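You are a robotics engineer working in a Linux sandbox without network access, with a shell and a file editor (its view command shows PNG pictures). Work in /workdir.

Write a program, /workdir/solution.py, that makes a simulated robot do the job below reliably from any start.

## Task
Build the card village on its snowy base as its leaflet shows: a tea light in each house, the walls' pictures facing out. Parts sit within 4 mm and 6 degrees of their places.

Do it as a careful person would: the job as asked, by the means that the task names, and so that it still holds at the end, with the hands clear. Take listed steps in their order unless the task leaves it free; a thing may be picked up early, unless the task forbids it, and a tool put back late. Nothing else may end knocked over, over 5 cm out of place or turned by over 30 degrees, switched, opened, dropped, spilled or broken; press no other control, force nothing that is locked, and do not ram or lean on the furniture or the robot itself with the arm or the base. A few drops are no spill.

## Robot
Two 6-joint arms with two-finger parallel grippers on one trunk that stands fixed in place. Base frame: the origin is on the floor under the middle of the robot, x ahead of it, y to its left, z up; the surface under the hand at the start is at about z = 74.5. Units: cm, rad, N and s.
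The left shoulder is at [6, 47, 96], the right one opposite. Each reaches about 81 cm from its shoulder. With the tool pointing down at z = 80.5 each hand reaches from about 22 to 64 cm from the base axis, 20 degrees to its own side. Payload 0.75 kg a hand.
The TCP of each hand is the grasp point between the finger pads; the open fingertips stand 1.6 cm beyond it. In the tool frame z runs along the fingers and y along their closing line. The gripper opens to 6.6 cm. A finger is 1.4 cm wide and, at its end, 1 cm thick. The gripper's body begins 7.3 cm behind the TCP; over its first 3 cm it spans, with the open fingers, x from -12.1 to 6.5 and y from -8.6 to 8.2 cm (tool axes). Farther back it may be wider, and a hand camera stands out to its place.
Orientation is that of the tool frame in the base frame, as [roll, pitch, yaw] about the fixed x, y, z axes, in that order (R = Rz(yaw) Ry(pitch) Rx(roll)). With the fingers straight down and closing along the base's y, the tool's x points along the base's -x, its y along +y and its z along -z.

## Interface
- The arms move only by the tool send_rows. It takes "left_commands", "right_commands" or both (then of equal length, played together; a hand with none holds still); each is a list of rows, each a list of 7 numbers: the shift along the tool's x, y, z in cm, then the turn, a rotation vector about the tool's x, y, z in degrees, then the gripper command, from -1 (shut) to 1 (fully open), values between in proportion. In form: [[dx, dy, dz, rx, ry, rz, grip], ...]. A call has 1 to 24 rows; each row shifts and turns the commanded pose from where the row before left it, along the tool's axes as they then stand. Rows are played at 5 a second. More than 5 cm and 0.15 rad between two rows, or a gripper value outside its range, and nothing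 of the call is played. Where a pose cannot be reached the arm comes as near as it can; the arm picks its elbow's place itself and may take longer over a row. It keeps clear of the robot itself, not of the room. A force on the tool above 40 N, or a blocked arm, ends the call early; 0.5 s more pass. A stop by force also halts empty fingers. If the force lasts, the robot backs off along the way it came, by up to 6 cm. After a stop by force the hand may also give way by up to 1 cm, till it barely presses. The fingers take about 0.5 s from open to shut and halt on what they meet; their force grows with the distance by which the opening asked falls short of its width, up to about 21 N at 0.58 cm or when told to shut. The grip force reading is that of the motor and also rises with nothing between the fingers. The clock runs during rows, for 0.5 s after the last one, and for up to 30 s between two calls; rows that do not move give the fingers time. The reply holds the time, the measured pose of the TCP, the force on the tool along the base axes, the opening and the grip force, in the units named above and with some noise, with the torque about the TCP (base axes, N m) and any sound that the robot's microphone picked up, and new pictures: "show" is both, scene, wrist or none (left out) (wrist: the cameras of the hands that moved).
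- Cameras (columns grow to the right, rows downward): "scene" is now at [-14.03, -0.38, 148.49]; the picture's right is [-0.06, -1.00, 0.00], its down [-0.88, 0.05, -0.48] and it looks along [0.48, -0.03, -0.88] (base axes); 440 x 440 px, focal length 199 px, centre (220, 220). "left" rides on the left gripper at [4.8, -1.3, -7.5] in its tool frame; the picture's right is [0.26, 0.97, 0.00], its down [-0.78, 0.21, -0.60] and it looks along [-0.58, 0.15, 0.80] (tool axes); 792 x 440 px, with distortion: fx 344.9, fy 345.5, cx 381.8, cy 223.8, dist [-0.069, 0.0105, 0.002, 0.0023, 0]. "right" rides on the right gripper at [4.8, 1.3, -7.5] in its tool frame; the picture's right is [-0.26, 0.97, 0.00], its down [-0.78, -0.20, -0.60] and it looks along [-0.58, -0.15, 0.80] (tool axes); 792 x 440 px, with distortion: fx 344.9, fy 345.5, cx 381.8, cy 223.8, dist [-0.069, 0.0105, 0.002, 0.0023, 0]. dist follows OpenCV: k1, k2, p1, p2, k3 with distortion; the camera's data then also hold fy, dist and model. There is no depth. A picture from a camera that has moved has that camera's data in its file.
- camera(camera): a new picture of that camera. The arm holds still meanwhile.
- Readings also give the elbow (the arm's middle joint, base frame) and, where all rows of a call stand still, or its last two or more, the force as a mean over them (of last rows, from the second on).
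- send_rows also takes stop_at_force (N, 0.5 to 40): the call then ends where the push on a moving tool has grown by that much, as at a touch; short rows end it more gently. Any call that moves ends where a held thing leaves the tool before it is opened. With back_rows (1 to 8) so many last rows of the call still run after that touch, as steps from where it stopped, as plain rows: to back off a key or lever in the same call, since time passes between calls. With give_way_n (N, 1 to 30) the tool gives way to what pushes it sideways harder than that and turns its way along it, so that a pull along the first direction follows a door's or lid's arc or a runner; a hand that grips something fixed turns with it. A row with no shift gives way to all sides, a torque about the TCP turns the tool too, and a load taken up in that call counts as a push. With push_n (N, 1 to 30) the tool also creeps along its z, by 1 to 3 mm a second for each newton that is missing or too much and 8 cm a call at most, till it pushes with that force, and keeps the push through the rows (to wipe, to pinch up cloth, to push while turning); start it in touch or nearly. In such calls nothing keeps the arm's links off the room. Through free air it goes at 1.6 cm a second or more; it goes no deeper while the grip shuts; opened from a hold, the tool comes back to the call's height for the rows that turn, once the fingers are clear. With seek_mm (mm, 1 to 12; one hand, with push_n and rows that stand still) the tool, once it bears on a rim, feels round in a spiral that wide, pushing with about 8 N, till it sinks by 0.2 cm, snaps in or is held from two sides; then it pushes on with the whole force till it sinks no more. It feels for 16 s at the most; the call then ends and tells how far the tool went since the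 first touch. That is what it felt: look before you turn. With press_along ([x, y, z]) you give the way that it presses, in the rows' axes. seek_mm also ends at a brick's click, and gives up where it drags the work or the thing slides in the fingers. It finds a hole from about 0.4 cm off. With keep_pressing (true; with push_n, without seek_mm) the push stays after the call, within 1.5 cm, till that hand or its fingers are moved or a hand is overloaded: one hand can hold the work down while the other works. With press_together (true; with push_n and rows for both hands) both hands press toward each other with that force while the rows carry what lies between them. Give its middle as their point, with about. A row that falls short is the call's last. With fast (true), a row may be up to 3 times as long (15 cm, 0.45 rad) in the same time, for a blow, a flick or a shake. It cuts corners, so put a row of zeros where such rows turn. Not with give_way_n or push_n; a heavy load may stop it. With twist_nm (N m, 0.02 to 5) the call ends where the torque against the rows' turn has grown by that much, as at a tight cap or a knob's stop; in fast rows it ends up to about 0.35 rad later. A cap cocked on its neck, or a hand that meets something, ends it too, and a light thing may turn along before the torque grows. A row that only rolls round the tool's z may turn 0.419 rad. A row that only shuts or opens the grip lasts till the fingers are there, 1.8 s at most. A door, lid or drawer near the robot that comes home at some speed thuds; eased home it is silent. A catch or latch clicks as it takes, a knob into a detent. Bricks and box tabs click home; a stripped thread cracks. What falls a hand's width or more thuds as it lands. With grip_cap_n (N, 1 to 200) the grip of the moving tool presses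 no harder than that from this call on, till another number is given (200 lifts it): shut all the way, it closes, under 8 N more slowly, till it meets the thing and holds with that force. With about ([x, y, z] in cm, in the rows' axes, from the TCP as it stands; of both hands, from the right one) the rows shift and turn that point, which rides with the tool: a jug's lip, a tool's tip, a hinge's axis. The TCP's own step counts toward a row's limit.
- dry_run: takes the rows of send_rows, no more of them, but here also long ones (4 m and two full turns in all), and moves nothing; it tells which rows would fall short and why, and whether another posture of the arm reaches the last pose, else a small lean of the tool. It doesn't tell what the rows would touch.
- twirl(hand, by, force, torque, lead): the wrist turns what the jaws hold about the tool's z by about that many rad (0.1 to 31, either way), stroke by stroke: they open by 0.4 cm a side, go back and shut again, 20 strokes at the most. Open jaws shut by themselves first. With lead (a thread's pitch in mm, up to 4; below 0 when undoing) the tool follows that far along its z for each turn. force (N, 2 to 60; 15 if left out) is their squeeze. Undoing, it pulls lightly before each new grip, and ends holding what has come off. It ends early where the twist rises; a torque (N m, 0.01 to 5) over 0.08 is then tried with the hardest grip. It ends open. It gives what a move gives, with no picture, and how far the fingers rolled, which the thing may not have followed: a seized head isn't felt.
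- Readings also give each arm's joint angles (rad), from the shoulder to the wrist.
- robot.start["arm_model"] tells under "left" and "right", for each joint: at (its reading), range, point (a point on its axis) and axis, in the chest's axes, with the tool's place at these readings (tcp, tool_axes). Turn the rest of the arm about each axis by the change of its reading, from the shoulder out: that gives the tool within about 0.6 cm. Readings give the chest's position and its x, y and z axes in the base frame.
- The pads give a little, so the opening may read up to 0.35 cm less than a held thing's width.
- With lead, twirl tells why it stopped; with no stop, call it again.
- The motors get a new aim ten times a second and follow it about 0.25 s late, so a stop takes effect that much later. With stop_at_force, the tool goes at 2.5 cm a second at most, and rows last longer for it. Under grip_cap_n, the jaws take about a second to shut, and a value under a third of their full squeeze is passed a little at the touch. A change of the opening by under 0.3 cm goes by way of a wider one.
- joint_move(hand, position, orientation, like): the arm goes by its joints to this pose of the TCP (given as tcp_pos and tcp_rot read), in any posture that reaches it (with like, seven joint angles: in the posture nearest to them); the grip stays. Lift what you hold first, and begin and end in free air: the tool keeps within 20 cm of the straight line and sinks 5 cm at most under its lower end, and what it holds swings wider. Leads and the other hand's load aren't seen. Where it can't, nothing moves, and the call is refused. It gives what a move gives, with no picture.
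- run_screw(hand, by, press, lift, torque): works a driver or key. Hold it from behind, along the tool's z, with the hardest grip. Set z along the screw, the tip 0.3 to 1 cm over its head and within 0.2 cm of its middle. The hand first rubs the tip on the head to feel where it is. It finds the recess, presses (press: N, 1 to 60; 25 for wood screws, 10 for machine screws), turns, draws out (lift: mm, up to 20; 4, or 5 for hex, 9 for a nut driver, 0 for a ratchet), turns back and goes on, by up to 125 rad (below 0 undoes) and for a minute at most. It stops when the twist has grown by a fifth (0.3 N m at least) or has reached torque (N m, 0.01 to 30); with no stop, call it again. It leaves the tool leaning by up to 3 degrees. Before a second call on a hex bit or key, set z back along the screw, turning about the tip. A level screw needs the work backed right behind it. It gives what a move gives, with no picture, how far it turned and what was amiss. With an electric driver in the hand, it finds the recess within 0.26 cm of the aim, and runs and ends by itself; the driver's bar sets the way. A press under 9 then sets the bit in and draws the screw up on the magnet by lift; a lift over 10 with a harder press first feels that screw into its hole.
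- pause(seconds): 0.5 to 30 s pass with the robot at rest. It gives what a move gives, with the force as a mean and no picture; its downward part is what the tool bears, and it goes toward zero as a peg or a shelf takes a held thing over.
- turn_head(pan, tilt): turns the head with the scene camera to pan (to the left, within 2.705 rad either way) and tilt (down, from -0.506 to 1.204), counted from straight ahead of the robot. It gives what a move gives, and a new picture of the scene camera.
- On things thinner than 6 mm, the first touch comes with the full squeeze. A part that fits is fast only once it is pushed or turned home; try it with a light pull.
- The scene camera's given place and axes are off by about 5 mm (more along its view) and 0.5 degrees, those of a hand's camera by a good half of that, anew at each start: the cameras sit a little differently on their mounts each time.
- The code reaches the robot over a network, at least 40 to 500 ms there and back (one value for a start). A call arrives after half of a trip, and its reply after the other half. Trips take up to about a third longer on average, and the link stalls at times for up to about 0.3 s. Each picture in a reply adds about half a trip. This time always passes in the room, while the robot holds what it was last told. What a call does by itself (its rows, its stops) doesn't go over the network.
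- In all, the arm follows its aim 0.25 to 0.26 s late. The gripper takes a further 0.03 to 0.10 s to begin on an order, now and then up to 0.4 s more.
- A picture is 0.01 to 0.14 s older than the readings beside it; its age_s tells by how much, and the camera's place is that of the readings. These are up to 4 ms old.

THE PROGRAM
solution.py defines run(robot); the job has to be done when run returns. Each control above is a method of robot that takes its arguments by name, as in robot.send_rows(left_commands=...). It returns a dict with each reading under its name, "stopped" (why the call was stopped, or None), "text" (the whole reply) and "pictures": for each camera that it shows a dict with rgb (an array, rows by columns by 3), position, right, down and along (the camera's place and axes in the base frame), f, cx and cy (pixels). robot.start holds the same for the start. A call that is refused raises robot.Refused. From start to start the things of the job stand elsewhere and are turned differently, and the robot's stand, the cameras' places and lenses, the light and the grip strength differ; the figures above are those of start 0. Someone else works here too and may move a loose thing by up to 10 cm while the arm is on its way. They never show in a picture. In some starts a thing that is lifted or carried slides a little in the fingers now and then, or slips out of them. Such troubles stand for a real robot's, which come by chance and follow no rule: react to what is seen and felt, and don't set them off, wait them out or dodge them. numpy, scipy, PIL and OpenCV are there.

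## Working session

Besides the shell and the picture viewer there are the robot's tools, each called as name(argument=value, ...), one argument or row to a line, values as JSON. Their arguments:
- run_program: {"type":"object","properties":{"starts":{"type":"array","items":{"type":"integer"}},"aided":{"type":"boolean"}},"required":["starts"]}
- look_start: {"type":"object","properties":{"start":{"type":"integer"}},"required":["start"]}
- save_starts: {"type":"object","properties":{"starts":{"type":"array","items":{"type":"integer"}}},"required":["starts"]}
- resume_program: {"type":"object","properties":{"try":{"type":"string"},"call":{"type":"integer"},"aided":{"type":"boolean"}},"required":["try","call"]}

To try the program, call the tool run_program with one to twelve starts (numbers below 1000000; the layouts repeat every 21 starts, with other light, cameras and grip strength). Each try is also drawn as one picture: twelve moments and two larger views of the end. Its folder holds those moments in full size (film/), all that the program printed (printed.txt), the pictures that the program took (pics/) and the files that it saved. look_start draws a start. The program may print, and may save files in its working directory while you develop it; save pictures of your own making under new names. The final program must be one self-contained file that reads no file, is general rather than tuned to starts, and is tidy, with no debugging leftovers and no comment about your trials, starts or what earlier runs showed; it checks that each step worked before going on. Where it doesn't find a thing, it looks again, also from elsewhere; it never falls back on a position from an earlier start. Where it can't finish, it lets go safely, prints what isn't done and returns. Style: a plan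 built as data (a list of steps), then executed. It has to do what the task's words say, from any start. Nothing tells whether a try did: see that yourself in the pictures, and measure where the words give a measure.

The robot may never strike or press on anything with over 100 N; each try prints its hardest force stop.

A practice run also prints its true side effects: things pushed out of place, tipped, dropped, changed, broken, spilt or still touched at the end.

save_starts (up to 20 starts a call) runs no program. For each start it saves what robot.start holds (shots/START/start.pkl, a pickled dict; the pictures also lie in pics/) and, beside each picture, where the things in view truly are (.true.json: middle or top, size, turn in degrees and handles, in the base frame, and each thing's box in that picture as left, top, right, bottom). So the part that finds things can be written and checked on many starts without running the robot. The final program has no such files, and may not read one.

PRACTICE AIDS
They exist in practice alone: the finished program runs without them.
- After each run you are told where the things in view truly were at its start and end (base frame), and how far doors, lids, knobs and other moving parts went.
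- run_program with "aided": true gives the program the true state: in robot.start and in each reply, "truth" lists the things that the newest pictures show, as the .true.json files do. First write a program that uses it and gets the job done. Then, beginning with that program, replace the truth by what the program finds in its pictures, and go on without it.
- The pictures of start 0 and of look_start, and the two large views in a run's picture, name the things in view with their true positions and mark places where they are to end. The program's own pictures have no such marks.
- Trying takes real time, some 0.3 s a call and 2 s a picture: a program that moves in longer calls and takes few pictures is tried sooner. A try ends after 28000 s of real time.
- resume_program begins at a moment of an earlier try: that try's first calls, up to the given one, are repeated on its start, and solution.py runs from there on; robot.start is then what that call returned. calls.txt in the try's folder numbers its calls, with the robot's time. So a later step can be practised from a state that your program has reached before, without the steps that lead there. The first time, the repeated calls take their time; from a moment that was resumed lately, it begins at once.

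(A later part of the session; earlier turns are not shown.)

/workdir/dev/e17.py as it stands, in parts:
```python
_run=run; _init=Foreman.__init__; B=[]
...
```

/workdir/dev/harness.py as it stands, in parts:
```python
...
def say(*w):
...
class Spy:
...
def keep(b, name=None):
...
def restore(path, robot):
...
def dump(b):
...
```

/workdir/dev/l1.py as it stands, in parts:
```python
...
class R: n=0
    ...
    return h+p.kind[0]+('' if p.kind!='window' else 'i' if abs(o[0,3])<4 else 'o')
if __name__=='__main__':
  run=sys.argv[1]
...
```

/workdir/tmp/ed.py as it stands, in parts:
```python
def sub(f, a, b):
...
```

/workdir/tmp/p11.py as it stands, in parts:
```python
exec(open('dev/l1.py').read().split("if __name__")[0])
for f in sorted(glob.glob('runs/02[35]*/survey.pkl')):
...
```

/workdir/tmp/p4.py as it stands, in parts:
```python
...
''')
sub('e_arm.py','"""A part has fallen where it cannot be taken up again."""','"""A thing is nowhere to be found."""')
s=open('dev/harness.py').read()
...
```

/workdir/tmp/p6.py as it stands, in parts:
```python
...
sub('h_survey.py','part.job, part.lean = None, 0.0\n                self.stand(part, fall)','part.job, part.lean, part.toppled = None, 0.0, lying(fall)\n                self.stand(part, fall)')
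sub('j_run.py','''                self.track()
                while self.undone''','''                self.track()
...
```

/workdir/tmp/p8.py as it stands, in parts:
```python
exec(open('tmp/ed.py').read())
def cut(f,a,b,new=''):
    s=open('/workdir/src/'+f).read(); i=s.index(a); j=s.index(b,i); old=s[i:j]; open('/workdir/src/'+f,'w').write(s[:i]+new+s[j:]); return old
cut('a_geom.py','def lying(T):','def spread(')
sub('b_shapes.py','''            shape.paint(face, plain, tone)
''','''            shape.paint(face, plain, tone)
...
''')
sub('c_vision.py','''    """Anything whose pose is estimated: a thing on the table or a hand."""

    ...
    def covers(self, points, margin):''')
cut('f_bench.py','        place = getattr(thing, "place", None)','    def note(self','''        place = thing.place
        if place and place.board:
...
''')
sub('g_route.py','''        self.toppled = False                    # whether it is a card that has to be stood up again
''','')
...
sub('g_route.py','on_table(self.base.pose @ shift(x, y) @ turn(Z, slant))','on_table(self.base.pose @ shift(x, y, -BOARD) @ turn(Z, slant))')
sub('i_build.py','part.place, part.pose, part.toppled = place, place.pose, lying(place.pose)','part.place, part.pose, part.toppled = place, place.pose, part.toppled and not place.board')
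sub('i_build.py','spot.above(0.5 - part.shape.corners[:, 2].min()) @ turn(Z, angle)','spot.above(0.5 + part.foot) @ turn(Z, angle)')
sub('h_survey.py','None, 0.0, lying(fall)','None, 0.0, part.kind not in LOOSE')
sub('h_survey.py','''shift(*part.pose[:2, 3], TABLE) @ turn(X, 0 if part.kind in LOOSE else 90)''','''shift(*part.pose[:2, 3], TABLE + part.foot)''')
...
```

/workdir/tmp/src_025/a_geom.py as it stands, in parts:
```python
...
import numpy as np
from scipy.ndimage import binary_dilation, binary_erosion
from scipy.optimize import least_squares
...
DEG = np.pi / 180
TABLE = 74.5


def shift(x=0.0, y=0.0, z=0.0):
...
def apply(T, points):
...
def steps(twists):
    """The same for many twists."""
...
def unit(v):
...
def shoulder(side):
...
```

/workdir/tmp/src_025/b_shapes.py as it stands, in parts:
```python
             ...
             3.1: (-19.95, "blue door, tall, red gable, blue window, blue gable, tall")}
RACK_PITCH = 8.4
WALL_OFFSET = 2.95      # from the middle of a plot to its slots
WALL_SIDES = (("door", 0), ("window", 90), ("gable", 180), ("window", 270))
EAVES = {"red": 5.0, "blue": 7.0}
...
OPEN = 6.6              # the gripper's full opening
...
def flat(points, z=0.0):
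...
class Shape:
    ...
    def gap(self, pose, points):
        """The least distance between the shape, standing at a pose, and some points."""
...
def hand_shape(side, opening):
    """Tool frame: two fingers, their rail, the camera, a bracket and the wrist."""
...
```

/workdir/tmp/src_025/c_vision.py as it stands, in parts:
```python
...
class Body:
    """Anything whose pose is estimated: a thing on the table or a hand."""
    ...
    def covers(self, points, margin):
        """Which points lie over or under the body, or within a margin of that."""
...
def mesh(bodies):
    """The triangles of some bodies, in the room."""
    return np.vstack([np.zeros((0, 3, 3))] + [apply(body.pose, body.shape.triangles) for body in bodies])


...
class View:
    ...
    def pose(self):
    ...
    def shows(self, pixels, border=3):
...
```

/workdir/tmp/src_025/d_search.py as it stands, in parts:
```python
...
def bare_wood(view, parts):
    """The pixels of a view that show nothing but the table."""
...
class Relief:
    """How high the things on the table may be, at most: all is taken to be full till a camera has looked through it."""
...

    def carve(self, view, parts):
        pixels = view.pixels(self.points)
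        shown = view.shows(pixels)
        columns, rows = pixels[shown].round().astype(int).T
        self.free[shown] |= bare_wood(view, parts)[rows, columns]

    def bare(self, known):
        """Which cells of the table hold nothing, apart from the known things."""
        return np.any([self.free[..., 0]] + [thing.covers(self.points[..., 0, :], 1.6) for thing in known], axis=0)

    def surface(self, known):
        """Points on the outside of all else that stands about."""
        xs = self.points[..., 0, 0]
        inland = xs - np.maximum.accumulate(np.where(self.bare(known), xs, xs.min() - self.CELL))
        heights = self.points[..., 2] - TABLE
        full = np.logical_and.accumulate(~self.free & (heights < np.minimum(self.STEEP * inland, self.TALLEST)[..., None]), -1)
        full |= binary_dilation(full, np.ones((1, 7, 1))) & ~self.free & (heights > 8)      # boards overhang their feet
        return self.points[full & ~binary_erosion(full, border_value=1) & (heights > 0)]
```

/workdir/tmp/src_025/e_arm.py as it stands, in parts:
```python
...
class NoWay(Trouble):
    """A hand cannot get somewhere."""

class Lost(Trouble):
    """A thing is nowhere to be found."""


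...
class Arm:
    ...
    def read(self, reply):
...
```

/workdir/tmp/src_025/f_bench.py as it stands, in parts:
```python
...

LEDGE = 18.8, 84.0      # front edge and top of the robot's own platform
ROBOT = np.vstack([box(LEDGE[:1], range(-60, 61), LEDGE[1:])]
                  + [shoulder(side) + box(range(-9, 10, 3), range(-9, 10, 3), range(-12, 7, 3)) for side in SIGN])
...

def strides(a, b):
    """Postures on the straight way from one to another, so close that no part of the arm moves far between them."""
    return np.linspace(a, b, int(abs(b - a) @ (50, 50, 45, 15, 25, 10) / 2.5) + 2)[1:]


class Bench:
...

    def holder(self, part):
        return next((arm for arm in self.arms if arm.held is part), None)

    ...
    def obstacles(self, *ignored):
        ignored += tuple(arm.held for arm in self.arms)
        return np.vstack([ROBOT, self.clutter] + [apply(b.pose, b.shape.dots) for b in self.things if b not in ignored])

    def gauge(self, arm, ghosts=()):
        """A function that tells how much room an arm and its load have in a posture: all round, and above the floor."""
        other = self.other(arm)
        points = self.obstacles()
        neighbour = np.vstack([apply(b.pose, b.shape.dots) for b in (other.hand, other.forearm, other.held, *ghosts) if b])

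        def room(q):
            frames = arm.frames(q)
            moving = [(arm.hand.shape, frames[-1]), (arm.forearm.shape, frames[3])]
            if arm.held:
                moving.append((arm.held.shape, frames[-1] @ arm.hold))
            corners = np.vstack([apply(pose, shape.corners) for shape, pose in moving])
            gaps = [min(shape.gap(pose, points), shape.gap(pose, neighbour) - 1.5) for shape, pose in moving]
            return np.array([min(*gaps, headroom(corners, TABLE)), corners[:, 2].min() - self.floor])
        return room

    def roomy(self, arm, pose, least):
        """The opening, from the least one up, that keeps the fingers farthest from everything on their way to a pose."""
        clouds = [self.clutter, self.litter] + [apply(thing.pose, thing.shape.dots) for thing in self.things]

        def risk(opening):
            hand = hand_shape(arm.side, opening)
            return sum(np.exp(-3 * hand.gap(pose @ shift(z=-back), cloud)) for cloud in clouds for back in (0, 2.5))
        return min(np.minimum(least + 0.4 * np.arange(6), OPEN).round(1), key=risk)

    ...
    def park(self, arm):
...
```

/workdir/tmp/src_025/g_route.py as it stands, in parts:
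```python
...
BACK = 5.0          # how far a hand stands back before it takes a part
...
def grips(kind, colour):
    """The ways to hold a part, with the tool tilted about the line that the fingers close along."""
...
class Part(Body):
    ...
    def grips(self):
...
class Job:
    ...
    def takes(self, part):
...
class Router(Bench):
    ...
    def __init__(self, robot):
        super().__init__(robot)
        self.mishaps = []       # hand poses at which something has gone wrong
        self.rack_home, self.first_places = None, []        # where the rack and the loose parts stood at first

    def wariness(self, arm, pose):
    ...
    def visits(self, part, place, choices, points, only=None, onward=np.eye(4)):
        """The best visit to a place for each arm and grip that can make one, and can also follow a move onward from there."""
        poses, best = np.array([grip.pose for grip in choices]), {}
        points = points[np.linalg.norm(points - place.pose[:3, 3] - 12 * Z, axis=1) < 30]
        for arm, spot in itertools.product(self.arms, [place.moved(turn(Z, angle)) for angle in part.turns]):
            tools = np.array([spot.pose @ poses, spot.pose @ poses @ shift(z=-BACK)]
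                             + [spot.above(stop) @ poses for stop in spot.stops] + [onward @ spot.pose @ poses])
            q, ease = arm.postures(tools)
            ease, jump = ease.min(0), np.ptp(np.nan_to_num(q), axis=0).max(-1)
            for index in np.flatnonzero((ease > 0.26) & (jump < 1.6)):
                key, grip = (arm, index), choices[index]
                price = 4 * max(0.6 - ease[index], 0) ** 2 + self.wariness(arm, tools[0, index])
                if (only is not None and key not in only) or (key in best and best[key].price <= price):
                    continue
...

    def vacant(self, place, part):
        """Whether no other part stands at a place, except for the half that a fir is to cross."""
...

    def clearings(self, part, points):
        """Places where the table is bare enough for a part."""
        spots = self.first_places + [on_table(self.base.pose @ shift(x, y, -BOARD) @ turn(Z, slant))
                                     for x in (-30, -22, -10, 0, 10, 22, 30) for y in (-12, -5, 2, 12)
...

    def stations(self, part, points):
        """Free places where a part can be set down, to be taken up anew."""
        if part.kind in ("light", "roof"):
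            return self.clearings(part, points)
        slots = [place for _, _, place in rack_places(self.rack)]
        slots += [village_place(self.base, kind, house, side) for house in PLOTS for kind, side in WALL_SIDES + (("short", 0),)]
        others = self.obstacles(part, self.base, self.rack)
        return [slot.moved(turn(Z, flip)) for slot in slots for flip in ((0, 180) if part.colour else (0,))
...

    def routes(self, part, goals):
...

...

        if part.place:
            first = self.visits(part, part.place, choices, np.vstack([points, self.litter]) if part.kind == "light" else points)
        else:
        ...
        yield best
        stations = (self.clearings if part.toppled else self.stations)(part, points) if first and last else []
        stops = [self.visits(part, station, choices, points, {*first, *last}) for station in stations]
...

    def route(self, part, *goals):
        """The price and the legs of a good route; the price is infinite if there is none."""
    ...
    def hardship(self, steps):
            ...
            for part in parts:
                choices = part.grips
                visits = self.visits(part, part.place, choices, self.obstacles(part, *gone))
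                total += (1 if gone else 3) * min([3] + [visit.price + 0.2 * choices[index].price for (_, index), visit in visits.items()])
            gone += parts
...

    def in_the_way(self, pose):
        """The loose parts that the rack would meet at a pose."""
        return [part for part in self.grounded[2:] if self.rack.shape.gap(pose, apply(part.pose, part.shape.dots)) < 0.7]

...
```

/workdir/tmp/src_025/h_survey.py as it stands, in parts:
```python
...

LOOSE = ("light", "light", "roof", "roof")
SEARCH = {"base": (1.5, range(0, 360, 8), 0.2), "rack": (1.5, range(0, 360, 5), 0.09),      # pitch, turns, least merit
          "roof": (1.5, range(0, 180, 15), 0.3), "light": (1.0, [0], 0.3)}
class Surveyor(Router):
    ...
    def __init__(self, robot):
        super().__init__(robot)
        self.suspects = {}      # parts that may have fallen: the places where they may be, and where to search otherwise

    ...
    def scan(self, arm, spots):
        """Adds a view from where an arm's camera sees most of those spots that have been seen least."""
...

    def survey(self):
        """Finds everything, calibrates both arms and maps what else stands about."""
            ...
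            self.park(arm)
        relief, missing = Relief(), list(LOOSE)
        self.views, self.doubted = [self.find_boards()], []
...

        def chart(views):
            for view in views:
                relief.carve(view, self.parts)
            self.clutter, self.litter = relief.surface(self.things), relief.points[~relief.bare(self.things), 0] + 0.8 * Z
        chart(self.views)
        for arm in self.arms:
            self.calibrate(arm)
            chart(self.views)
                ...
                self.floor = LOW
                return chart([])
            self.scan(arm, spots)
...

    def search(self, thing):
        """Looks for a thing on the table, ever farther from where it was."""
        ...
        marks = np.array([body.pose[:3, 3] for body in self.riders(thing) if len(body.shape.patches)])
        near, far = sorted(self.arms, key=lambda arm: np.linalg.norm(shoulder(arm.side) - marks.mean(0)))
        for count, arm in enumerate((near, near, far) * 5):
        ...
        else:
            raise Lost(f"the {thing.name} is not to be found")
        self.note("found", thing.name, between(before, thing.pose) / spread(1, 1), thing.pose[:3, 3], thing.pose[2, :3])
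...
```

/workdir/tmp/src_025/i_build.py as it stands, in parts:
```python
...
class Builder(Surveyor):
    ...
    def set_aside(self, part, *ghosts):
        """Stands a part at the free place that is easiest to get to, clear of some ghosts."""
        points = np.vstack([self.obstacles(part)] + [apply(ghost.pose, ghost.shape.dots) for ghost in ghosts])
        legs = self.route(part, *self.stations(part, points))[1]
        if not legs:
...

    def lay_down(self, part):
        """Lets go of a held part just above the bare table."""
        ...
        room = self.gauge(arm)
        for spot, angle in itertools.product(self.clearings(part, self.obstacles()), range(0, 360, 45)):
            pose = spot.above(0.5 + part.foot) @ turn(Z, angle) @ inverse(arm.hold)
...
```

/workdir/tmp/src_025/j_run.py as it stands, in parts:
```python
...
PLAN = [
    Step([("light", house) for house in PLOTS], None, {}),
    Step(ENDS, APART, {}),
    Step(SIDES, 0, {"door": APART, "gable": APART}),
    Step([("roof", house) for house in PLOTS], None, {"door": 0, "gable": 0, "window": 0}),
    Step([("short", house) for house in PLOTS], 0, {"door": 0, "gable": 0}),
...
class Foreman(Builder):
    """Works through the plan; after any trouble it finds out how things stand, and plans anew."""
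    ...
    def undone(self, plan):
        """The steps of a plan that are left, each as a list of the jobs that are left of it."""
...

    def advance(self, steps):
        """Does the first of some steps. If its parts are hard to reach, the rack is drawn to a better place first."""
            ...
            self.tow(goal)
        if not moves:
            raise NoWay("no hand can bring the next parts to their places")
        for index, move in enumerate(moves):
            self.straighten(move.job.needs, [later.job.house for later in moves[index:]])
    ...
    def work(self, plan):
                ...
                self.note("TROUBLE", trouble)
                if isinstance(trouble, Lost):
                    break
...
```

View /workdir/tmp/a.png

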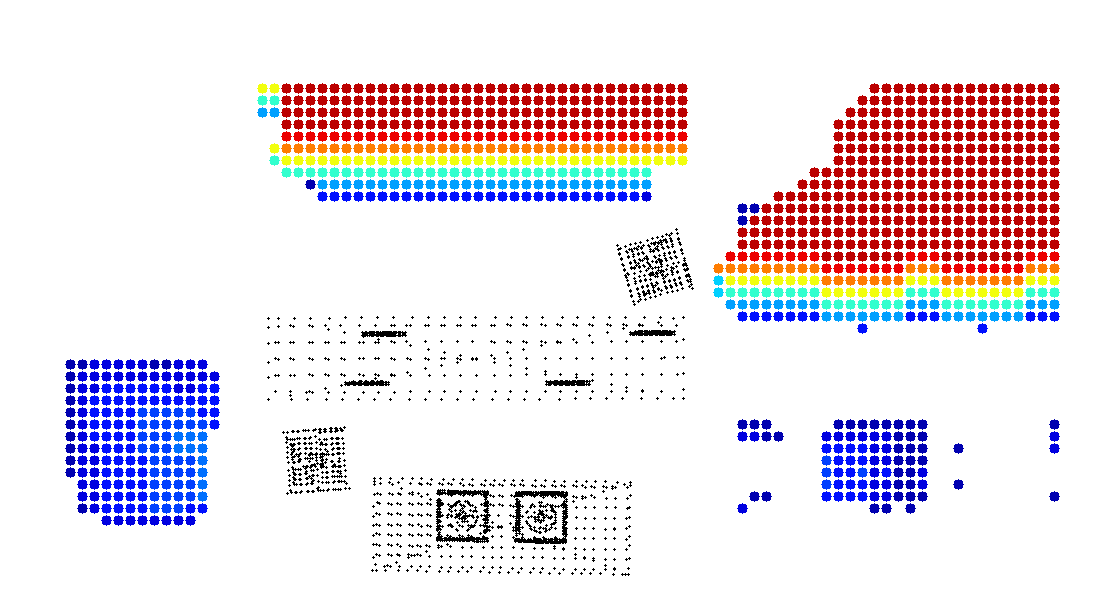

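View /workdir/runs/026_start143/film.png

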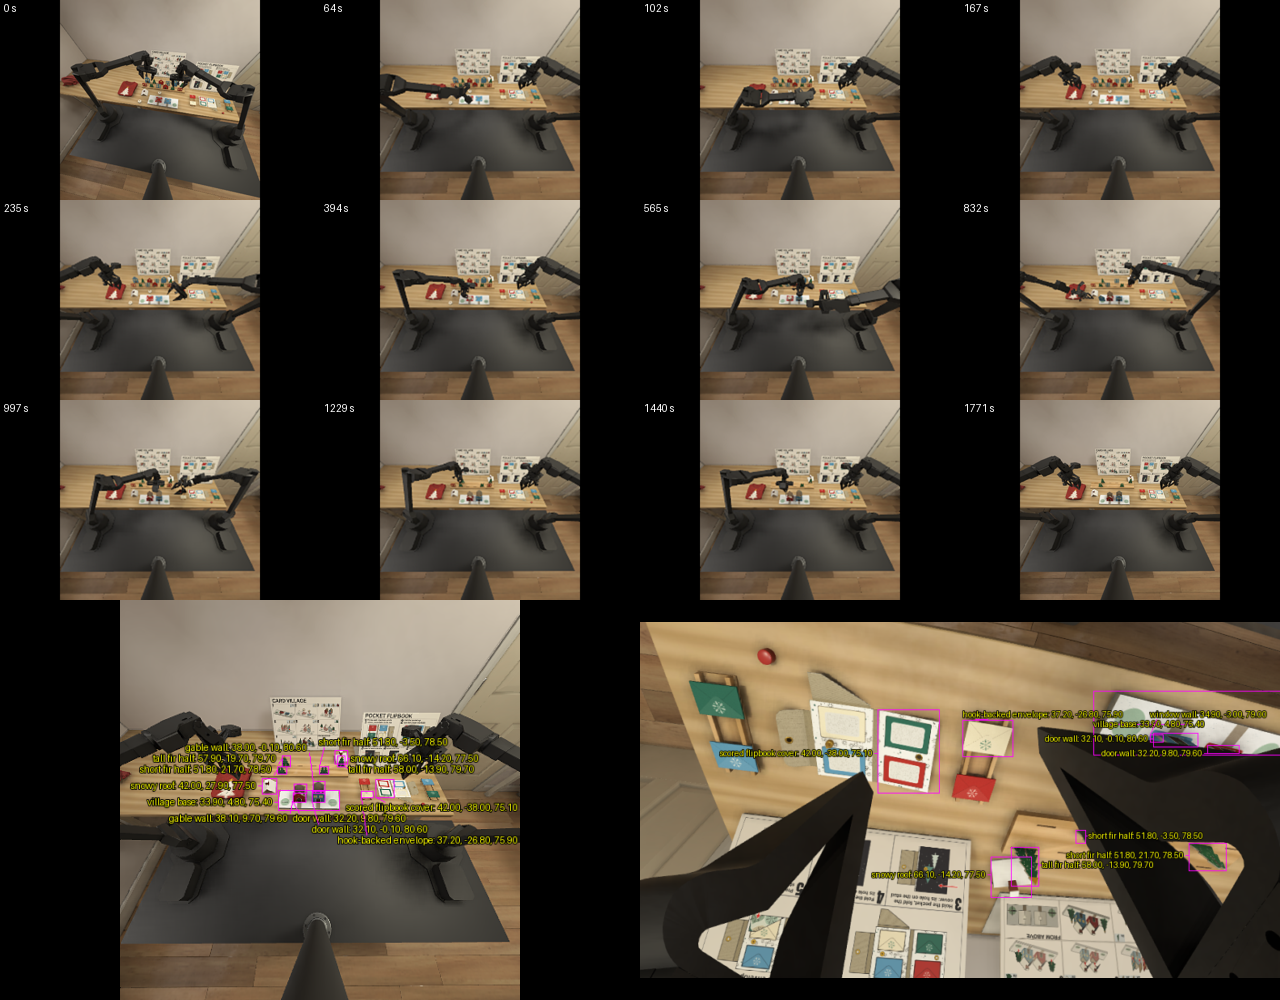

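```bash
cd /workdir; sed -n '/^[0-9]* LEG tall/,$p' runs/026_start139/notes.txt | grep -v " leans " | cut -c1-170 | sed -n 1,75p; echo; awk '$1>=505 && $1<=560' runs/026_start138/notes.txt | grep -v " leans " | cut -c1-170
```

```text
846 LEG tall right [-0.00 0.00 -8.60 0.00 0.00 0.00]
850 before tall [30 44] 3.60
852 shut 0.25 [-0.04 -0.02 0.17 -0.20 -0.15 -0.10]
853 lifted [-0.12 0.25 -0.60 0.63 0.20 -0.09] 0.61
861 load [25 37] [112 141] 0.25
861 hover [-0.10 -0.07 0.07 -0.06 0.51 -0.54] hold [0.04 0.01 0.10 -0.07 0.16 -0.66]
862 way [0.18 0.02 0.23 0.01 -0.20 0.03] 0.26
864 way [0.02 0.18 0.20 0.31 -0.24 0.04] 0.21
866 load [24 37] [106 137] 0.25
867 way [0.07 0.02 0.18 0.06 -0.13 -0.31] 0.19
869 settled 0.97 [0.11 -0.02 3.43 -0.06 0.06 0.38]
870 plunged [0.14 -0.11 2.72 -0.52 0.37 0.08] 0.05
871 slid [0.06 -0.05 0.93 -0.14 -0.09 -0.05] 0.15
872 sunk [0.06 0.08 0.06 -0.59 0.83 -0.04] 0.15
873 load [24 36] [62 108] 0.25
873 in [0.13 0.07 0.02 -0.63 0.90 0.20]
873 down [0.13 0.07 0.02 -0.63 0.90 0.20] 0.15
876 placed [124 178] [0.07 0.02 -0.02 -0.10 -0.06 -0.14]
876 DONE blue tall
876 LEG tall left [0.54 0.00 -8.35 0.00 -50.00 0.00]
885 before tall [25 28] 3.60
888 shut 0.25 [-0.33 -0.00 -0.14 -0.01 0.32 0.60]
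889 lifted [-0.21 0.08 -0.37 0.44 0.54 -0.19] 0.11
897 resight tall 44 166 149 [0.33 0.05 -0.56 0.40 -2.48 -1.00]
898 load [21 24] [131 147] 0.26
898 hover [0.26 -0.28 -1.02 -0.39 -2.29 -0.35] hold [0.19 0.03 -0.97 0.27 -2.70 -0.27]
898 TROUBLE the tall has slid in the fingers
  @work  @advance  @deliver  @deliver  @carry  @put
898 schedule ['tall:1.8']
898 LEG tall left [0.29 0.01 -9.35 0.14 -47.30 -0.37]
907 load [23 24] [132 147] 0.26
907 hover [-0.06 -0.32 0.53 -0.87 0.56 0.12] hold [-0.03 -0.01 0.00 -0.16 0.38 0.12]
908 way [-0.07 -0.30 0.13 -0.66 0.28 -0.03] 0.19
910 way [-0.08 -0.28 0.14 -0.31 0.30 -0.12] 0.29
912 load [22 24] [121 143] 0.26
913 way [-0.15 -0.23 0.15 -0.39 0.64 -0.31] 0.21
914 settled 0.19 [0.03 -0.11 3.40 -0.41 0.17 0.03]
915 plunged [0.13 0.28 2.58 0.59 0.13 0.13] 0.05
916 slid [-0.01 -0.26 0.91 -0.31 0.17 -0.12] 0.23
917 sunk [0.04 -0.31 0.10 0.09 0.08 0.05] 0.14
918 load [21 24] [78 134] 0.26
918 in [0.13 -0.26 0.09 0.90 -0.22 -0.35]
918 down [0.13 -0.26 0.09 0.90 -0.22 -0.35] 0.14
921 placed [126 167] [0.04 -0.02 -0.02 -0.93 0.07 0.04]
921 DONE red tall
924 examined roof [87 107]
924 placed [87 107] [0.06 -0.01 -0.02 0.19 -0.08 -0.32]
927 examined roof [128 150]
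927 placed [128 150] [0.00 -0.05 -0.08 0.41 -0.12 0.40]
931 examined tall [103 154]
931 placed [103 154] [0.08 0.02 0.02 -0.09 -0.04 -0.02]
935 examined tall [102 151]
935 placed [102 151] [0.04 -0.00 -0.01 -0.61 0.15 0.03]
939 examined red door [84 123]
950 examined red door [71 120]
957 examined red door [55 138]

508 before blue window [22 24] 3.60
510 shut 0.17 [0.13 0.02 0.13 -0.13 0.14 -0.21]
511 lifted [-0.03 -0.09 0.05 0.23 0.16 0.14] 0.36
519 load [30 32] [72 95] 0.17
519 hover [-0.04 0.16 -0.10 0.02 -0.08 0.13] hold [0.13 0.01 0.18 -0.11 -0.32 0.06]
520 way [0.08 0.30 0.19 0.44 -0.40 -0.00] 0.26
522 way [0.13 0.14 0.18 0.29 -0.05 -0.08] 0.24
524 load [22 32] [29 54] 0.17
525 way [0.10 0.29 0.26 0.61 -0.22 -0.02] 0.29
526 settled 0.46 [-0.01 0.08 1.18 0.15 0.06 -0.01]
527 plunged [-0.13 -0.08 0.61 -0.38 0.33 0.05] 0.21
528 sunk [-0.03 -0.04 0.07 -0.55 0.21 0.17] 0.17
529 resight blue window 17 99 52.10 [0.00 0.00 0.00 0.00 0.00 0.00]
529 load [1 19] [16 80] 0.17
532 TROUBLE the blue window is not seen in the fingers
538 examined blue door [170 180]
542 examined blue gable [153 168]
542 schedule ['blue window:1.1', 'blue window:2.3']
542 LEG blue window right [-0.26 0.01 -6.37 0.08 2.79 -0.58]
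552 load [9 32] [81 84] 0.17
552 hover [-0.04 -0.19 0.53 -0.06 2.46 0.02] hold [0.07 0.00 -0.03 0.48 2.23 -0.03]
553 way [-0.07 -0.16 0.08 -0.39 0.28 0.10] 0.14
555 way [-0.13 -0.19 0.06 -0.19 0.02 0.01] 0.36
559 load [24 32] [147 161] 0.17
560 way [-0.11 -0.26 0.09 -0.58 0.41 0.14] 0.22
```

```bash
cd /workdir; python - <<'E'
import glob,re,numpy as np
for r in sorted(glob.glob('runs/02[1236]*/notes.txt')):
    leg=None; out=[]
    for l in open(r):
        if ' LEG ' in l: leg=l.split('[')[0].strip()
        m=re.search(r'hold \[(.*)\]',l)
        if m:
            h=np.array(m.group(1).split(),float)
            if np.linalg.norm(h[:3])>0.55 or np.linalg.norm(h[3:])>4.5: out.append(f'{leg} {h.round(1)}')
    if out: print(r[5:-10],*out,sep='\n    ')
E
cd runs/026_start138; python ../../dev/sh.py 2>&1 | tail -1; cat ../../dev/sh.py
```

```text
021_start10
    602 LEG tall left [-1.1 -0.1  0.5 -0.5 12.3  0.9]
021_start13
    191 LEG blue door left [-0.   0.  -0.6  0.2 -0.5 -0.2]
    637 LEG roof right [ 0.   0.1 -0.7 -0.6 -0.7 -0.2]
    693 LEG short right [-0.  -0.  -0.9  0.1 -0.4  0. ]
021_start22
    198 LEG red gable left [-0.2  0.   0.5  0.  -0.1  0.2]
021_start23
    532 LEG roof right [ 0.3 -0.1  0.5 -0.6 -0.5  0.3]
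    838 LEG roof right [-0.2  0.5  0.5  6.   2.8  0.2]
021_start4
    134 LEG blue door left [ 0.1  0.  -0.8  0.1  0.   0.4]
    536 LEG blue window right [-0.7  0.  -0.2 -0.   4.4  0.1]
022_start25
    540 LEG blue window right [-1.9  0.  -0.5 -2.  14.9 -0.1]
    873 LEG roof right [-0.3  0.1 -0.5 -0.4  3.5  2. ]
023_start110
    344 LEG blue window right [-0.6  0.1 -0.2  0.2  5.9 -0.4]
026_start139
    876 LEG tall left [ 0.2  0.  -1.   0.3 -2.7 -0.3]
026_start145
    300 LEG red gable left [-0.   0.  -0.8  0.2 -0.8 -0.3]
IndexError: list index out of range
import sys, numpy as np
from PIL import Image
# sh.py cols scale crop(x0,y0,x1,y1 or -) files...
cols, scale, crop, files = int(sys.argv[1]), float(sys.argv[2]), sys.argv[3], sys.argv[4:]
ims=[]
for f in files:
    im=Image.open(f).convert('RGB')
    if f.endswith(('left.png','right.png')): im=im.rotate(180).resize((1584,880),Image.LANCZOS)
    if crop!='-': im=im.crop(tuple(map(int,crop.split(','))))
    ims.append(im.resize((int(im.size[0]*scale),int(im.size[1]*scale)),Image.LANCZOS))
w,h=max(i.size[0] for i in ims),max(i.size[1] for i in ims)
W=Image.new('RGB',(cols*w,((len(ims)+cols-1)//cols)*h))
for i,im in enumerate(ims): W.paste(im,((i%cols)*w,(i//cols)*h))
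W.save('/workdir/tmp/b.png')
```

```bash
cd /workdir; python dev/sh.py 2 0.45 - runs/026_start138/o0524_{0,1}.jpg runs/026_start138/o0529_{0,1}.jpg
```

```text
(no output)
```

View /workdir/tmp/b.png

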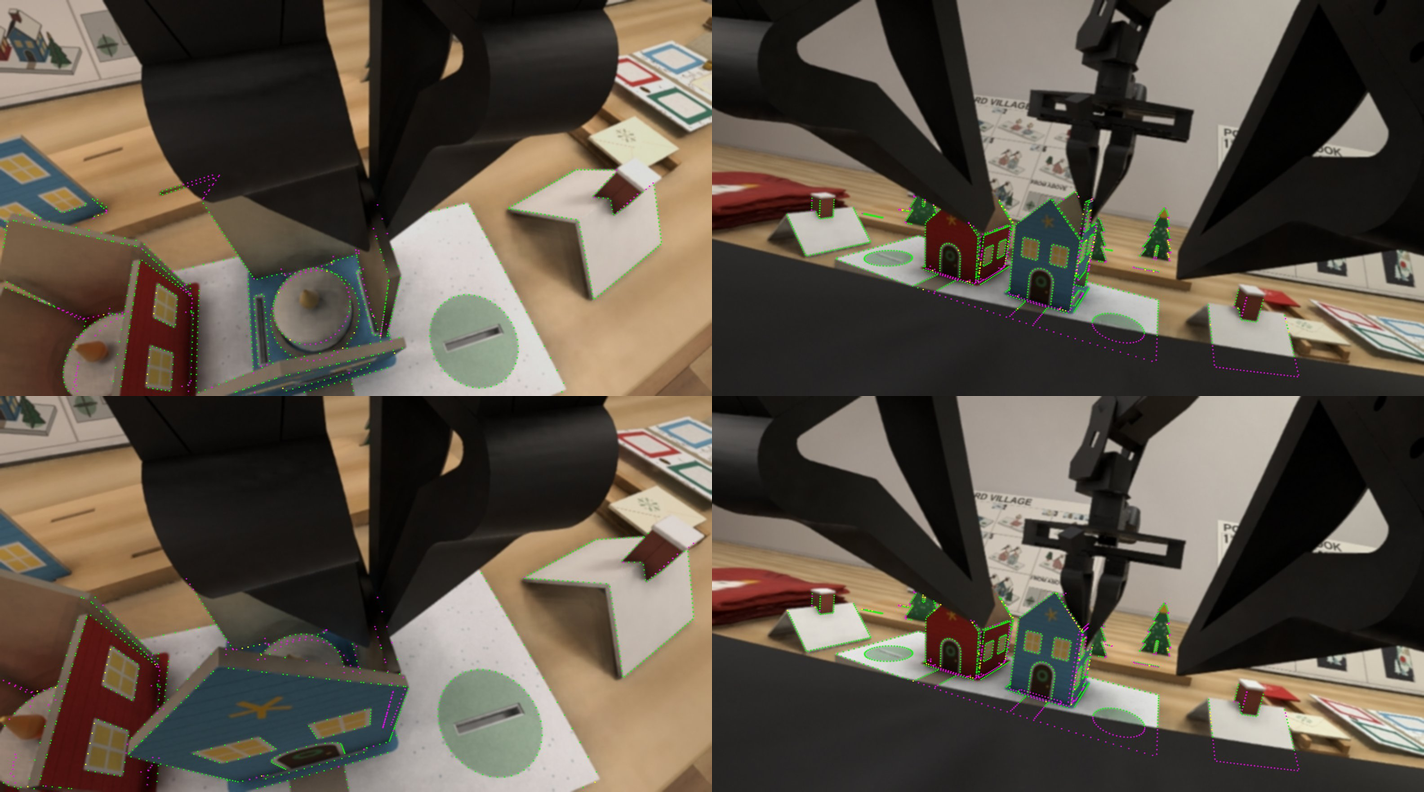

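```bash
cd /workdir; cat > tmp/p9.py <<'E'
exec(open('tmp/ed.py').read())
sub('a_geom.py','from scipy.ndimage import binary_dilation, binary_erosion','from scipy.ndimage import binary_dilation, binary_erosion, gaussian_filter')
sub('a_geom.py','TABLE = 74.5\n',"TABLE = 74.5\nLEDGE = 18.8, 84.0      # front edge and top of the robot's own platform\n")
sub('f_bench.py',"LEDGE = 18.8, 84.0      # front edge and top of the robot's own platform\n",'')
sub('c_vision.py','''    """The triangles of some bodies, in the room."""
    return np.vstack([np.zeros((0, 3, 3))] + [apply(body.pose, body.shape.triangles) for body in bodies])''','''    """The triangles of some bodies and of the robot's platform, in the room."""
    platform = flat([(LEDGE[0], -200), (LEDGE[0], 200), (-60, 0)], LEDGE[1])
    return np.vstack([[platform]] + [apply(body.pose, body.shape.triangles) for body in bodies])''')
s=open('src/d_search.py').read(); i=s.index('    def carve(self'); s=s[:i]+'''    def carve(self, view, parts):
        pixels = view.pixels(self.points)
        shown = view.shows(pixels)
        columns, rows = pixels[shown].round().astype(int).T
        self.free[shown] |= bare_wood(view, parts)[rows, columns]

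    def omit(self, thing):
        """Leaves a known thing out of the map."""
        self.free[..., 0] |= thing.covers(self.points[..., 0, :], 1.6)

    @property
    def feet(self):
        """Points just above the table wherever it is not bare."""
        return self.points[~self.free[..., 0], 0] + 0.8 * Z

    def surface(self, inset):
        """Points on the outside of all that stands about, moved inward by an inset."""
        xs = self.points[..., 0, 0]
        inland = xs - np.maximum.accumulate(np.where(self.free[..., 0], xs, xs.min() - self.CELL))
        heights = self.points[..., 2] - TABLE
        full = np.logical_and.accumulate(~self.free & (heights < np.minimum(self.STEEP * inland, self.TALLEST)[..., None]), -1)
        full |= binary_dilation(full, np.ones((1, 7, 1))) & ~self.free & (heights > 8)      # boards overhang their feet
        inward = unit(np.stack(np.gradient(gaussian_filter(full.astype(float), 1)), -1))
        return (self.points + inset * inward)[full & ~binary_erosion(full, border_value=1) & (heights > 0)]
'''
open('src/d_search.py','w').write(s)
sub('g_route.py','''        self.mishaps = []       # hand poses at which something has gone wrong
''','''        self.mishaps = []       # hand poses at which something has gone wrong
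        self.nerve = 0          # how often the margins have been cut for want of a route
''')
sub('g_route.py','(ease > 0.26) &','(ease > 0.26 - 0.03 * self.nerve) &')
sub('h_survey.py','''        self.suspects = {} ''','''        self.relief = None
        self.suspects = {} ''')
sub('h_survey.py','''    def survey(self):''','''    def chart(self, views):
        """Brings the map of what else stands about up to date with some views."""
        for view in views:
            self.relief.carve(view, self.parts)
        for thing in self.grounded:
            self.relief.omit(thing)
        self.clutter, self.litter = self.relief.surface(0.4 * self.nerve), self.relief.feet

    def survey(self):''')
sub('h_survey.py','''        relief, missing = Relief(), list(LOOSE)''','''        self.relief, missing = Relief(), list(LOOSE)''')
sub('h_survey.py','''

        def chart(views):
            for view in views:
                relief.carve(view, self.parts)
            self.clutter, self.litter = relief.surface(self.things), relief.points[~relief.bare(self.things), 0] + 0.8 * Z
''','\n')
s=open('src/h_survey.py').read(); s=s.replace(' chart(self.',' self.chart(self.').replace('return chart([])','return self.chart([])'); open('src/h_survey.py','w').write(s)
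sub('j_run.py','''        if not moves:
            raise NoWay("no hand can bring the next parts to their places")
''','''        if not moves:
            return self.make_room(steps[0])
''')
sub('j_run.py','''    def advance(self, steps):''','''    def make_room(self, jobs):
        """Where parts have no route: looks closely at what stands near them, cuts the margins and clears cards out of the way."""
        if self.nerve == 3:
            raise Hopeless("no hand can bring the next parts to their places")
        self.nerve += 1
        self.chart([])
        for part in self.parts:
            goals = [job.place for job in jobs if job.takes(part)]
            if goals and part.place and not self.route(part, *goals)[1]:
                self.look_round(part)
                self.clear_round(part)

    def advance(self, steps):''')
sub('e_arm.py','''class Lost(Trouble):
    """A thing is nowhere to be found."""''','''class Hopeless(Trouble):
    """Nothing is left to be tried."""''')
sub('h_survey.py','raise Lost(','raise Hopeless(')
sub('j_run.py','isinstance(trouble, Lost)','isinstance(trouble, Hopeless)')
sub('h_survey.py','''    def search(self, thing):''','''    def look_round(self, part):
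        """Maps what stands near a part more closely."""
        spots = self.clutter[np.linalg.norm(self.clutter - part.pose[:3, 3] - 8 * Z, axis=1) < 15]
        self.views = []
        for arm in self.by_distance(part.pose[:3, 3])[:1] * 3 * bool(len(spots)):
            with contextlib.suppress(NoWay):
                self.park(self.other(arm))
                self.scan(arm, spots)
        self.chart(self.views)

    def search(self, thing):''')
sub('h_survey.py','''near, far = sorted(self.arms, key=lambda arm: np.linalg.norm(shoulder(arm.side) - marks.mean(0)))''','''near, far = self.by_distance(marks.mean(0))''')
sub('f_bench.py','''    def holder(self, part):''','''    def by_distance(self, point):
        return sorted(self.arms, key=lambda arm: np.linalg.norm(shoulder(arm.side) - point))

    def holder(self, part):''')
sub('i_build.py','''    def lay_down(self, part):''','''    def clear_round(self, part):
        """If no hand can take a part up because another is in the way, sets that other one aside."""
        for other in [part] + [other for other in self.parts if other.place and not other.job]:
            for (arm, index), visit in self.visits(part, part.place, part.grips, self.obstacles(part, other)).items():
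                if other is not part:
                    hand = visit.place.pose @ part.grips[index].pose
                    self.set_aside(other, *(Body("", hand @ shift(z=-back), hand_shape(arm.side, OPEN)) for back in (0, 2, BACK)))
                return

    def lay_down(self, part):''')
E
python tmp/p9.py; grep -n "chart" src/*.py; cat dev/e16.py | head -30
```

```text
src/h_survey.py:82:    def chart(self, views):
src/h_survey.py:97:        self.chart(self.views)
src/h_survey.py:100:            self.chart(self.views)
src/h_survey.py:103:                self.chart(self.latest)
src/h_survey.py:114:                return self.chart([])
src/h_survey.py:116:            self.chart(self.latest)
src/h_survey.py:128:        self.chart(self.views)
src/j_run.py:64:        self.chart([])

def run(robot):
    robot=Spy(robot); b=Builder(robot)
    try:
        b.survey()
    except Exception as e:
        say(traceback.format_exc()); print(repr(e))
    finally:
        keep(b,'survey.pkl'); print([(p.name,p.pose[:2,3].round(1).tolist(),round(yaw(p.pose))) for p in b.things if p.name in YAWS],len(b.clutter)); dump(b)
```

```bash
cd /workdir; cat > tmp/p9.py <<'E'
exec(open('tmp/ed.py').read())
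sub('d_search.py','''    @property
    def feet(self):
        """Points just above the table wherever it is not bare."""
        return self.points[~self.free[..., 0], 0] + 0.8 * Z''','''    def feet(self, inset):
        """Points just above the table wherever it is not bare, lowered by an inset."""
        return self.points[~self.free[..., 0], 0] + (0.8 - inset) * Z''')
sub('h_survey.py','self.relief.feet\n','self.relief.feet(0.4 * self.nerve)\n')
sub('f_bench.py','''def strides(a, b):''','''def cloud(bodies):
    """Points all over some bodies, in the room."""
    return np.vstack([np.zeros((0, 3))] + [apply(body.pose, body.shape.dots) for body in bodies])


def strides(a, b):''')
sub('f_bench.py','''        return np.vstack([ROBOT, self.clutter] + [apply(b.pose, b.shape.dots) for b in self.things if b not in ignored])''','''        return np.vstack([ROBOT, self.clutter, cloud(thing for thing in self.things if thing not in ignored)])''')
sub('f_bench.py','''np.vstack([apply(b.pose, b.shape.dots) for b in (other.hand, other.forearm, other.held, *ghosts) if b])''','''cloud(body for body in (other.hand, other.forearm, other.held, *ghosts) if body)''')
sub('f_bench.py','''        clouds = [self.clutter, self.litter] + [apply(thing.pose, thing.shape.dots) for thing in self.things]''','''        clouds = [self.clutter, self.litter] + [cloud([thing]) for thing in self.things]''')
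sub('f_bench.py','''hand.gap(pose @ shift(z=-back), cloud)) for cloud in clouds''','''hand.gap(pose @ shift(z=-back), points)) for points in clouds''')
sub('g_route.py','''self.rack.shape.gap(pose, apply(part.pose, part.shape.dots))''','''self.rack.shape.gap(pose, cloud([part]))''')
sub('g_route.py','''    def vacant(self, place, part):''','''    def picks(self, part, *gone):
        """The visits by which a standing part can be taken up, once some others are gone."""
        points = [self.obstacles(part, *gone)] + [self.litter] * (part.kind == "light")
        return self.visits(part, part.place, part.grips, np.vstack(points))

    def vacant(self, place, part):''')
sub('g_route.py','''    def clearings(self, part, points):
        """Places where the table is bare enough for a part."""
''','''    def clearings(self, part, *ghosts):
        """Places where the table is bare enough for a part."""
        points = np.vstack([self.obstacles(part), cloud(ghosts)])
''')
sub('g_route.py','''    def stations(self, part, points):
        """Free places where a part can be set down, to be taken up anew."""
        if part.kind in ("light", "roof"):
            return self.clearings(part, points)''','''    def stations(self, part, *ghosts):
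        """Free places, clear of some ghosts, where a part can be set down to be taken up anew."""
        if part.kind in LOOSE:
            return self.clearings(part, *ghosts)''')
sub('g_route.py','''        others = self.obstacles(part, self.base, self.rack)''','''        others = np.vstack([self.obstacles(part, self.base, self.rack), cloud(ghosts)])''')
sub('g_route.py','''            first = self.visits(part, part.place, choices, np.vstack([points, self.litter]) if part.kind == "light" else points)''','''            first = self.picks(part)''')
sub('g_route.py','''(part, points) if first and last else []''','''(part) if first and last else []''')
sub('g_route.py','''                choices = part.grips
                visits = self.visits(part, part.place, choices, self.obstacles(part, *gone))
                total += (1 if gone else 3) * min([3] + [visit.price + 0.2 * choices[index].price for (_, index), visit in visits.items()])''','''                choices = part.grips
                prices = [visit.price + 0.2 * choices[index].price for (_, index), visit in self.picks(part, *gone).items()]
                total += (1 if gone else 3) * min([3] + prices)''')
sub('h_survey.py','LOOSE = ("light", "light", "roof", "roof")\n','')
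sub('b_shapes.py','RACK_PITCH = 8.4\n','RACK_PITCH = 8.4\nLOOSE = ("light", "light", "roof", "roof")      # the parts that are not in the rack\n')
sub('i_build.py','''        points = np.vstack([self.obstacles(part)] + [apply(ghost.pose, ghost.shape.dots) for ghost in ghosts])
        legs = self.route(part, *self.stations(part, points))[1]''','''        legs = self.route(part, *self.stations(part, *ghosts))[1]''')
sub('i_build.py','self.clearings(part, self.obstacles())','self.clearings(part)')
s=open('src/i_build.py').read(); i=s.index('    def clear_round'); j=s.index('    def lay_down')
s=s[:i]+'''    def clear_round(self, part):
        """Sets aside another part that keeps the hands from taking this one up, if there is one."""
        for other in self.parts:
            picks = self.picks(part, other) if other.place and not other.job else {}
            if picks:
                arm, index = min(picks, key=lambda key: picks[key].price)
                pose = picks[arm, index].place.pose @ part.grips[index].pose
                return self.set_aside(other, *(Body("", pose @ shift(z=-back), hand_shape(arm.side, OPEN)) for back in (0, 2, BACK)))

'''+s[j:]; open('src/i_build.py','w').write(s)
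sub('j_run.py','''                self.clear_round(part)''','''                if not self.picks(part):
                    self.clear_round(part)''')
E
python tmp/p9.py
cat > dev/e19.py <<'E'

# resume from a kept state: RESUME = path
def resume(robot,path,n):
    robot=Spy(robot,n); b=restore(path,robot); b.__class__=Foreman; B.append(b); vars(b).setdefault('nerve',0)
    if getattr(b,'relief',None) is None:
        s=restore(os.path.dirname(path)+'/survey.pkl',robot); b.relief=getattr(s,'relief',None)
        if b.relief is None:
            b.relief=Relief()
            for v in s.views: b.relief.carve(v,[p for p in s.parts if p.place.board])
            for t in s.grounded: b.relief.omit(t)
    for a in b.arms: a.read(robot.start)
    return b
def run(robot):
    b=resume(robot,*RESUME)
    try:
        Foreman.__init__=lambda s,r: vars(s).update(vars(b)) or B.__setitem__(0,s)
        _run(b.robot)
    except Exception as e:
        say(traceback.format_exc()); print(repr(e)); keep(B[0],'crash.pkl')
    finally: dump(B[0])
E
cat > dev/rs.sh <<'E'
#!/bin/bash
# rs.sh path n [extra]
cd /workdir; (cat src/*.py dev/harness.py dev/aid.py dev/e17.py dev/e19.py; echo "RESUME='/workdir/$1',$2"; echo "$3") > solution.py; python -m py_compile solution.py && echo ok
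E
chmod +x dev/rs.sh; dev/rs.sh runs/026_start143/trouble0620.pkl 620 "PLAN=PLAN[:4]"; grep -n "^620\|^621" runs/026_start143/calls.txt | cut -c1-150
cat > tmp/p10.py <<'E'
exec(open('dev/l1.py').read().split("if __name__")[0]); B=[]; exec(open('dev/e19.py').read().split('def run')[0].replace("robot=Spy(robot,n); ","").replace("    for a in b.arms: a.read(robot.start)\n",""))
b=resume(R(),'runs/026_start143/trouble0620.pkl',0); n0=len(b.clutter); p=[p for p in b.parts if p.kind=='roof'][1]
for b.nerve in range(4):
    b.chart([]); print(n0,len(b.clutter),len(b.picks(p)),b.route(p,*[j.place for j in b.undone(PLAN)[0]])[0])
E
python tmp/p10.py
```

```text
ok
620:620 1722.1 s send_rows
621:621 1752.9 s joint_move
2593 2593 0 inf
2593 2593 2 2.081796781167526
2593 2593 3 1.6525404790228493
2593 2593 3 1.635631492657143
```

resume_program(
  try="026_start143",
  call=620,
)

```text
start 143: the program ran to its end; ended at 2035 s after 103 calls; force stops 0; side effects: none; picture: runs/027_start143/film.png
truly, at the start (base frame, cm): village base middle [33.9, 5.0, 75.4], turned -91.0 degrees; battery tea light middle [29.6, 29.8, 76.3], turned -67.0 degrees; snowy roof middle [42.0, 27.9, 77.5], turned -85.0 degrees; door wall middle [51.9, 4.8, 79.6], turned -90.0 degrees; gable wall middle [58.1, 11.2, 79.6], turned -90.0 degrees; window wall middle [51.9, 30.0, 78.0], turned -90.0 degrees; window wall middle [51.9, -12.0, 78.0], turned -90.0 degrees; battery tea light middle [44.8, 10.6, 76.3], turned 61.0 degrees; snowy roof middle [66.1, -14.2, 77.5], turned -163.0 degrees; door wall middle [58.1, 28.0, 80.6], turned -90.0 degrees; gable wall middle [58.1, -5.6, 80.6], turned -90.0 degrees; window wall middle [58.1, 2.8, 79.0], turned -90.0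 degrees; window wall middle [51.9, 13.2, 79.0], turned -90.0 degrees; short fir half middle [51.9, 21.6, 78.5], turned -90.0 degrees; tall fir half middle [58.1, 19.6, 79.7], turned -90.0 degrees; short fir half middle [51.9, -3.6, 78.5], turned -90.0 degrees
truly, at the end (base frame, cm): village base middle [33.8, 5.0, 75.4], turned -91.0 degrees; snowy roof middle [35.0, 0.1, 85.3], turned 90.0 degrees; door wall middle [32.2, 9.9, 79.6], turned -91.0 degrees; window wall middle [35.2, 12.2, 77.9], turned 177.0 degrees; snowy roof middle [35.1, 9.9, 83.3], turned -91.0 degrees; door wall middle [32.0, 0.1, 80.6], turned -91.0 degrees; gable wall middle [37.9, 0.1, 80.6], turned 90.0 degrees; window wall middle [35.0, -2.5, 78.1], turned 1.0 degrees; window wall middle [35.0, 2.7, 79.0], turned 179.0 degrees; short fir half middle [51.9, 21.7, 78.5], turned -90.0 degrees; tall fir half middle [58.0, 19.6, 79.7], turned -90.0 degrees; short fir half middle [51.8, -3.5, 78.5], turned -90.0 degrees; tall fir half middle [58.0, -13.9, 79.7], turned -90.0 degrees; hook-backed envelope middle [37.2, -26.8, 75.9], turned -90.0 degrees; scored flipbook cover middle [42.0, -38.0, 75.1], turned to 6.9 degrees (shut 90.0, open 0.0); scored flipbook pocket middle [34.1, -48.4, 75.1], turned to 20.0 degrees (shut 90.0, open 0.0)
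truly, parts that move: scored flipbook cover turns from 90 (shut) to 0 (open) degrees: 6.9 at the start, 6.9 to 6.9 on the way, 6.9 at the end; scored flipbook pocket turns from 90 (shut) to 0 (open) degrees: 20 at the start, 20 to 20 on the way, 20 at the end
Not done: setting the blue window upright.
calls 723 real 2169 pic 49 move 375 cpu 68 MB 245
```

```bash
cd /workdir; grep -v "^ *[0-9]* \(way\|settled\|lifted\)" runs/027_start143/notes.txt | cut -c1-210 | sed 's/window/w/g' | head -70; ls runs/027_start143/*.jpg | wc -l
```

```text
622 schedule None
622 schedule ['roof:1.0', 'roof:2.1']
622 LEG roof left [-0.00 0.00 -5.80 -0.00 0.00 -90.00]
631 leans red-w:0.3 blue-w:0.4 red-door:-0.1 red-w:0.7 blue-door:0.0 red-gable:-0.1 blue-w:0.6 blue-gable:-0.1
631 before roof [123 126] 5.00
634 shut 1.69 [-0.02 -0.04 0.15 0.30 0.11 -0.02]
643 leans red-w:0.3 blue-w:0.4 red-door:0.2 red-w:0.7 blue-door:0.3 red-gable:-0.1 blue-w:0.6 blue-gable:-0.1
643 load [89 98] [82 96] 1.69
643 hover [0.00 -0.22 -0.30 -0.21 0.66 -0.06] hold [0.00 -0.02 0.20 0.22 0.23 0.13]
645 leans red-w:0.3 blue-w:0.4 red-door:0.1 red-w:0.7 blue-door:0.2 red-gable:-0.0 blue-w:0.6 blue-gable:-0.1
645 load [62 99] [75 97] 1.69
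649 down [-0.05 0.03 0.19 0.56 0.59 -0.66] 0.18
652 leans red-w:0.2 blue-w:0.4? red-door:0.1 red-w:0.7 blue-door:0.1 red-gable:-0.1 blue-w:0.6? blue-gable:-0.1?
652 placed [196 230] [-0.01 -0.01 -0.06 -0.39 0.02 0.03]
652 DONE blue roof
652 LEG roof right [-0.60 0.00 -5.99 0.00 30.00 0.00]
662 leans red-w:0.2 blue-w:0.4? red-door:0.1 red-w:0.7 blue-door:0.1 red-gable:-0.1 blue-w:0.6? blue-gable:-0.1?
662 before roof [97 98] 3.80
665 shut 1.68 [0.24 -0.11 -0.12 0.25 0.50 -0.18]
675 leans red-w:0.2 blue-w:0.4? red-door:0.1 red-w:0.7 blue-door:0.1 red-gable:0.0 blue-w:0.6? blue-gable:-0.2
675 load [46 74] [73 98] 1.68
675 hover [-0.13 -0.15 -0.35 -1.57 -0.70 -0.69] hold [0.11 -0.08 -0.25 -1.52 -0.74 -0.89]
678 leans red-w:0.2 blue-w:0.4? red-door:0.1 red-w:0.7 blue-door:0.1 red-gable:0.1 blue-w:0.6? blue-gable:-0.2
678 load [48 73] [74 99] 1.68
679 down [-0.01 -0.04 0.45 -0.03 -0.04 0.13] 0.01
682 leans red-w:0.2? blue-w:-5.4 red-door:0.1? red-w:0.7? blue-door:0.1 red-gable:0.2 blue-w:0.6? blue-gable:-0.2
682 placed [136 216] [0.01 -0.01 -0.04 0.26 0.04 -0.06]
682 DONE red roof
685 leans red-w:0.2? blue-w:-5.4 red-door:0.1? red-w:0.7? blue-door:0.1 red-gable:0.2 blue-w:0.6? blue-gable:-0.2
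685 examined roof [116 160]
685 placed [116 160] [-0.00 0.01 -0.01 0.18 -0.01 0.01]
689 leans red-w:0.2? blue-w:-5.4 red-door:0.1? red-w:0.7? blue-door:0.2 red-gable:0.2 blue-w:0.6? blue-gable:-0.2
689 examined roof [69 106]
689 placed [69 106] [-0.04 -0.02 -0.04 -0.04 -0.05 0.10]
694 leans red-w:0.2? blue-w:-5.4 red-door:0.1? red-w:0.7? blue-door:0.2 red-gable:0.2 blue-w:0.6? blue-gable:-0.2
694 examined tall [86 136]
694 placed [86 136] [-0.04 -0.01 -0.03 0.32 -0.13 -0.03]
697 leans red-w:0.2? blue-w:-5.4 red-door:0.1? red-w:0.7? blue-door:0.2 red-gable:0.2 blue-w:0.6? blue-gable:-0.2
697 examined tall [83 136]
697 placed [83 136] [0.00 -0.01 -0.03 0.44 0.04 -0.03]
701 leans red-w:0.2? blue-w:-5.4 red-door:0.1? red-w:0.7? blue-door:0.3 red-gable:0.2 blue-w:0.6? blue-gable:-0.2
701 examined red door [61 119]
713 leans red-w:0.2? blue-w:-5.5 red-door:0.1? red-w:0.7? blue-door:0.1 red-gable:0.2 blue-w:0.6? blue-gable:-0.2
713 examined red door [54 137]
720 leans red-w:0.2? blue-w:-5.5 red-door:0.1? red-w:0.7? blue-door:0.1 red-gable:0.2 blue-w:0.6? blue-gable:-0.2
720 examined red door [61 116]
21
```

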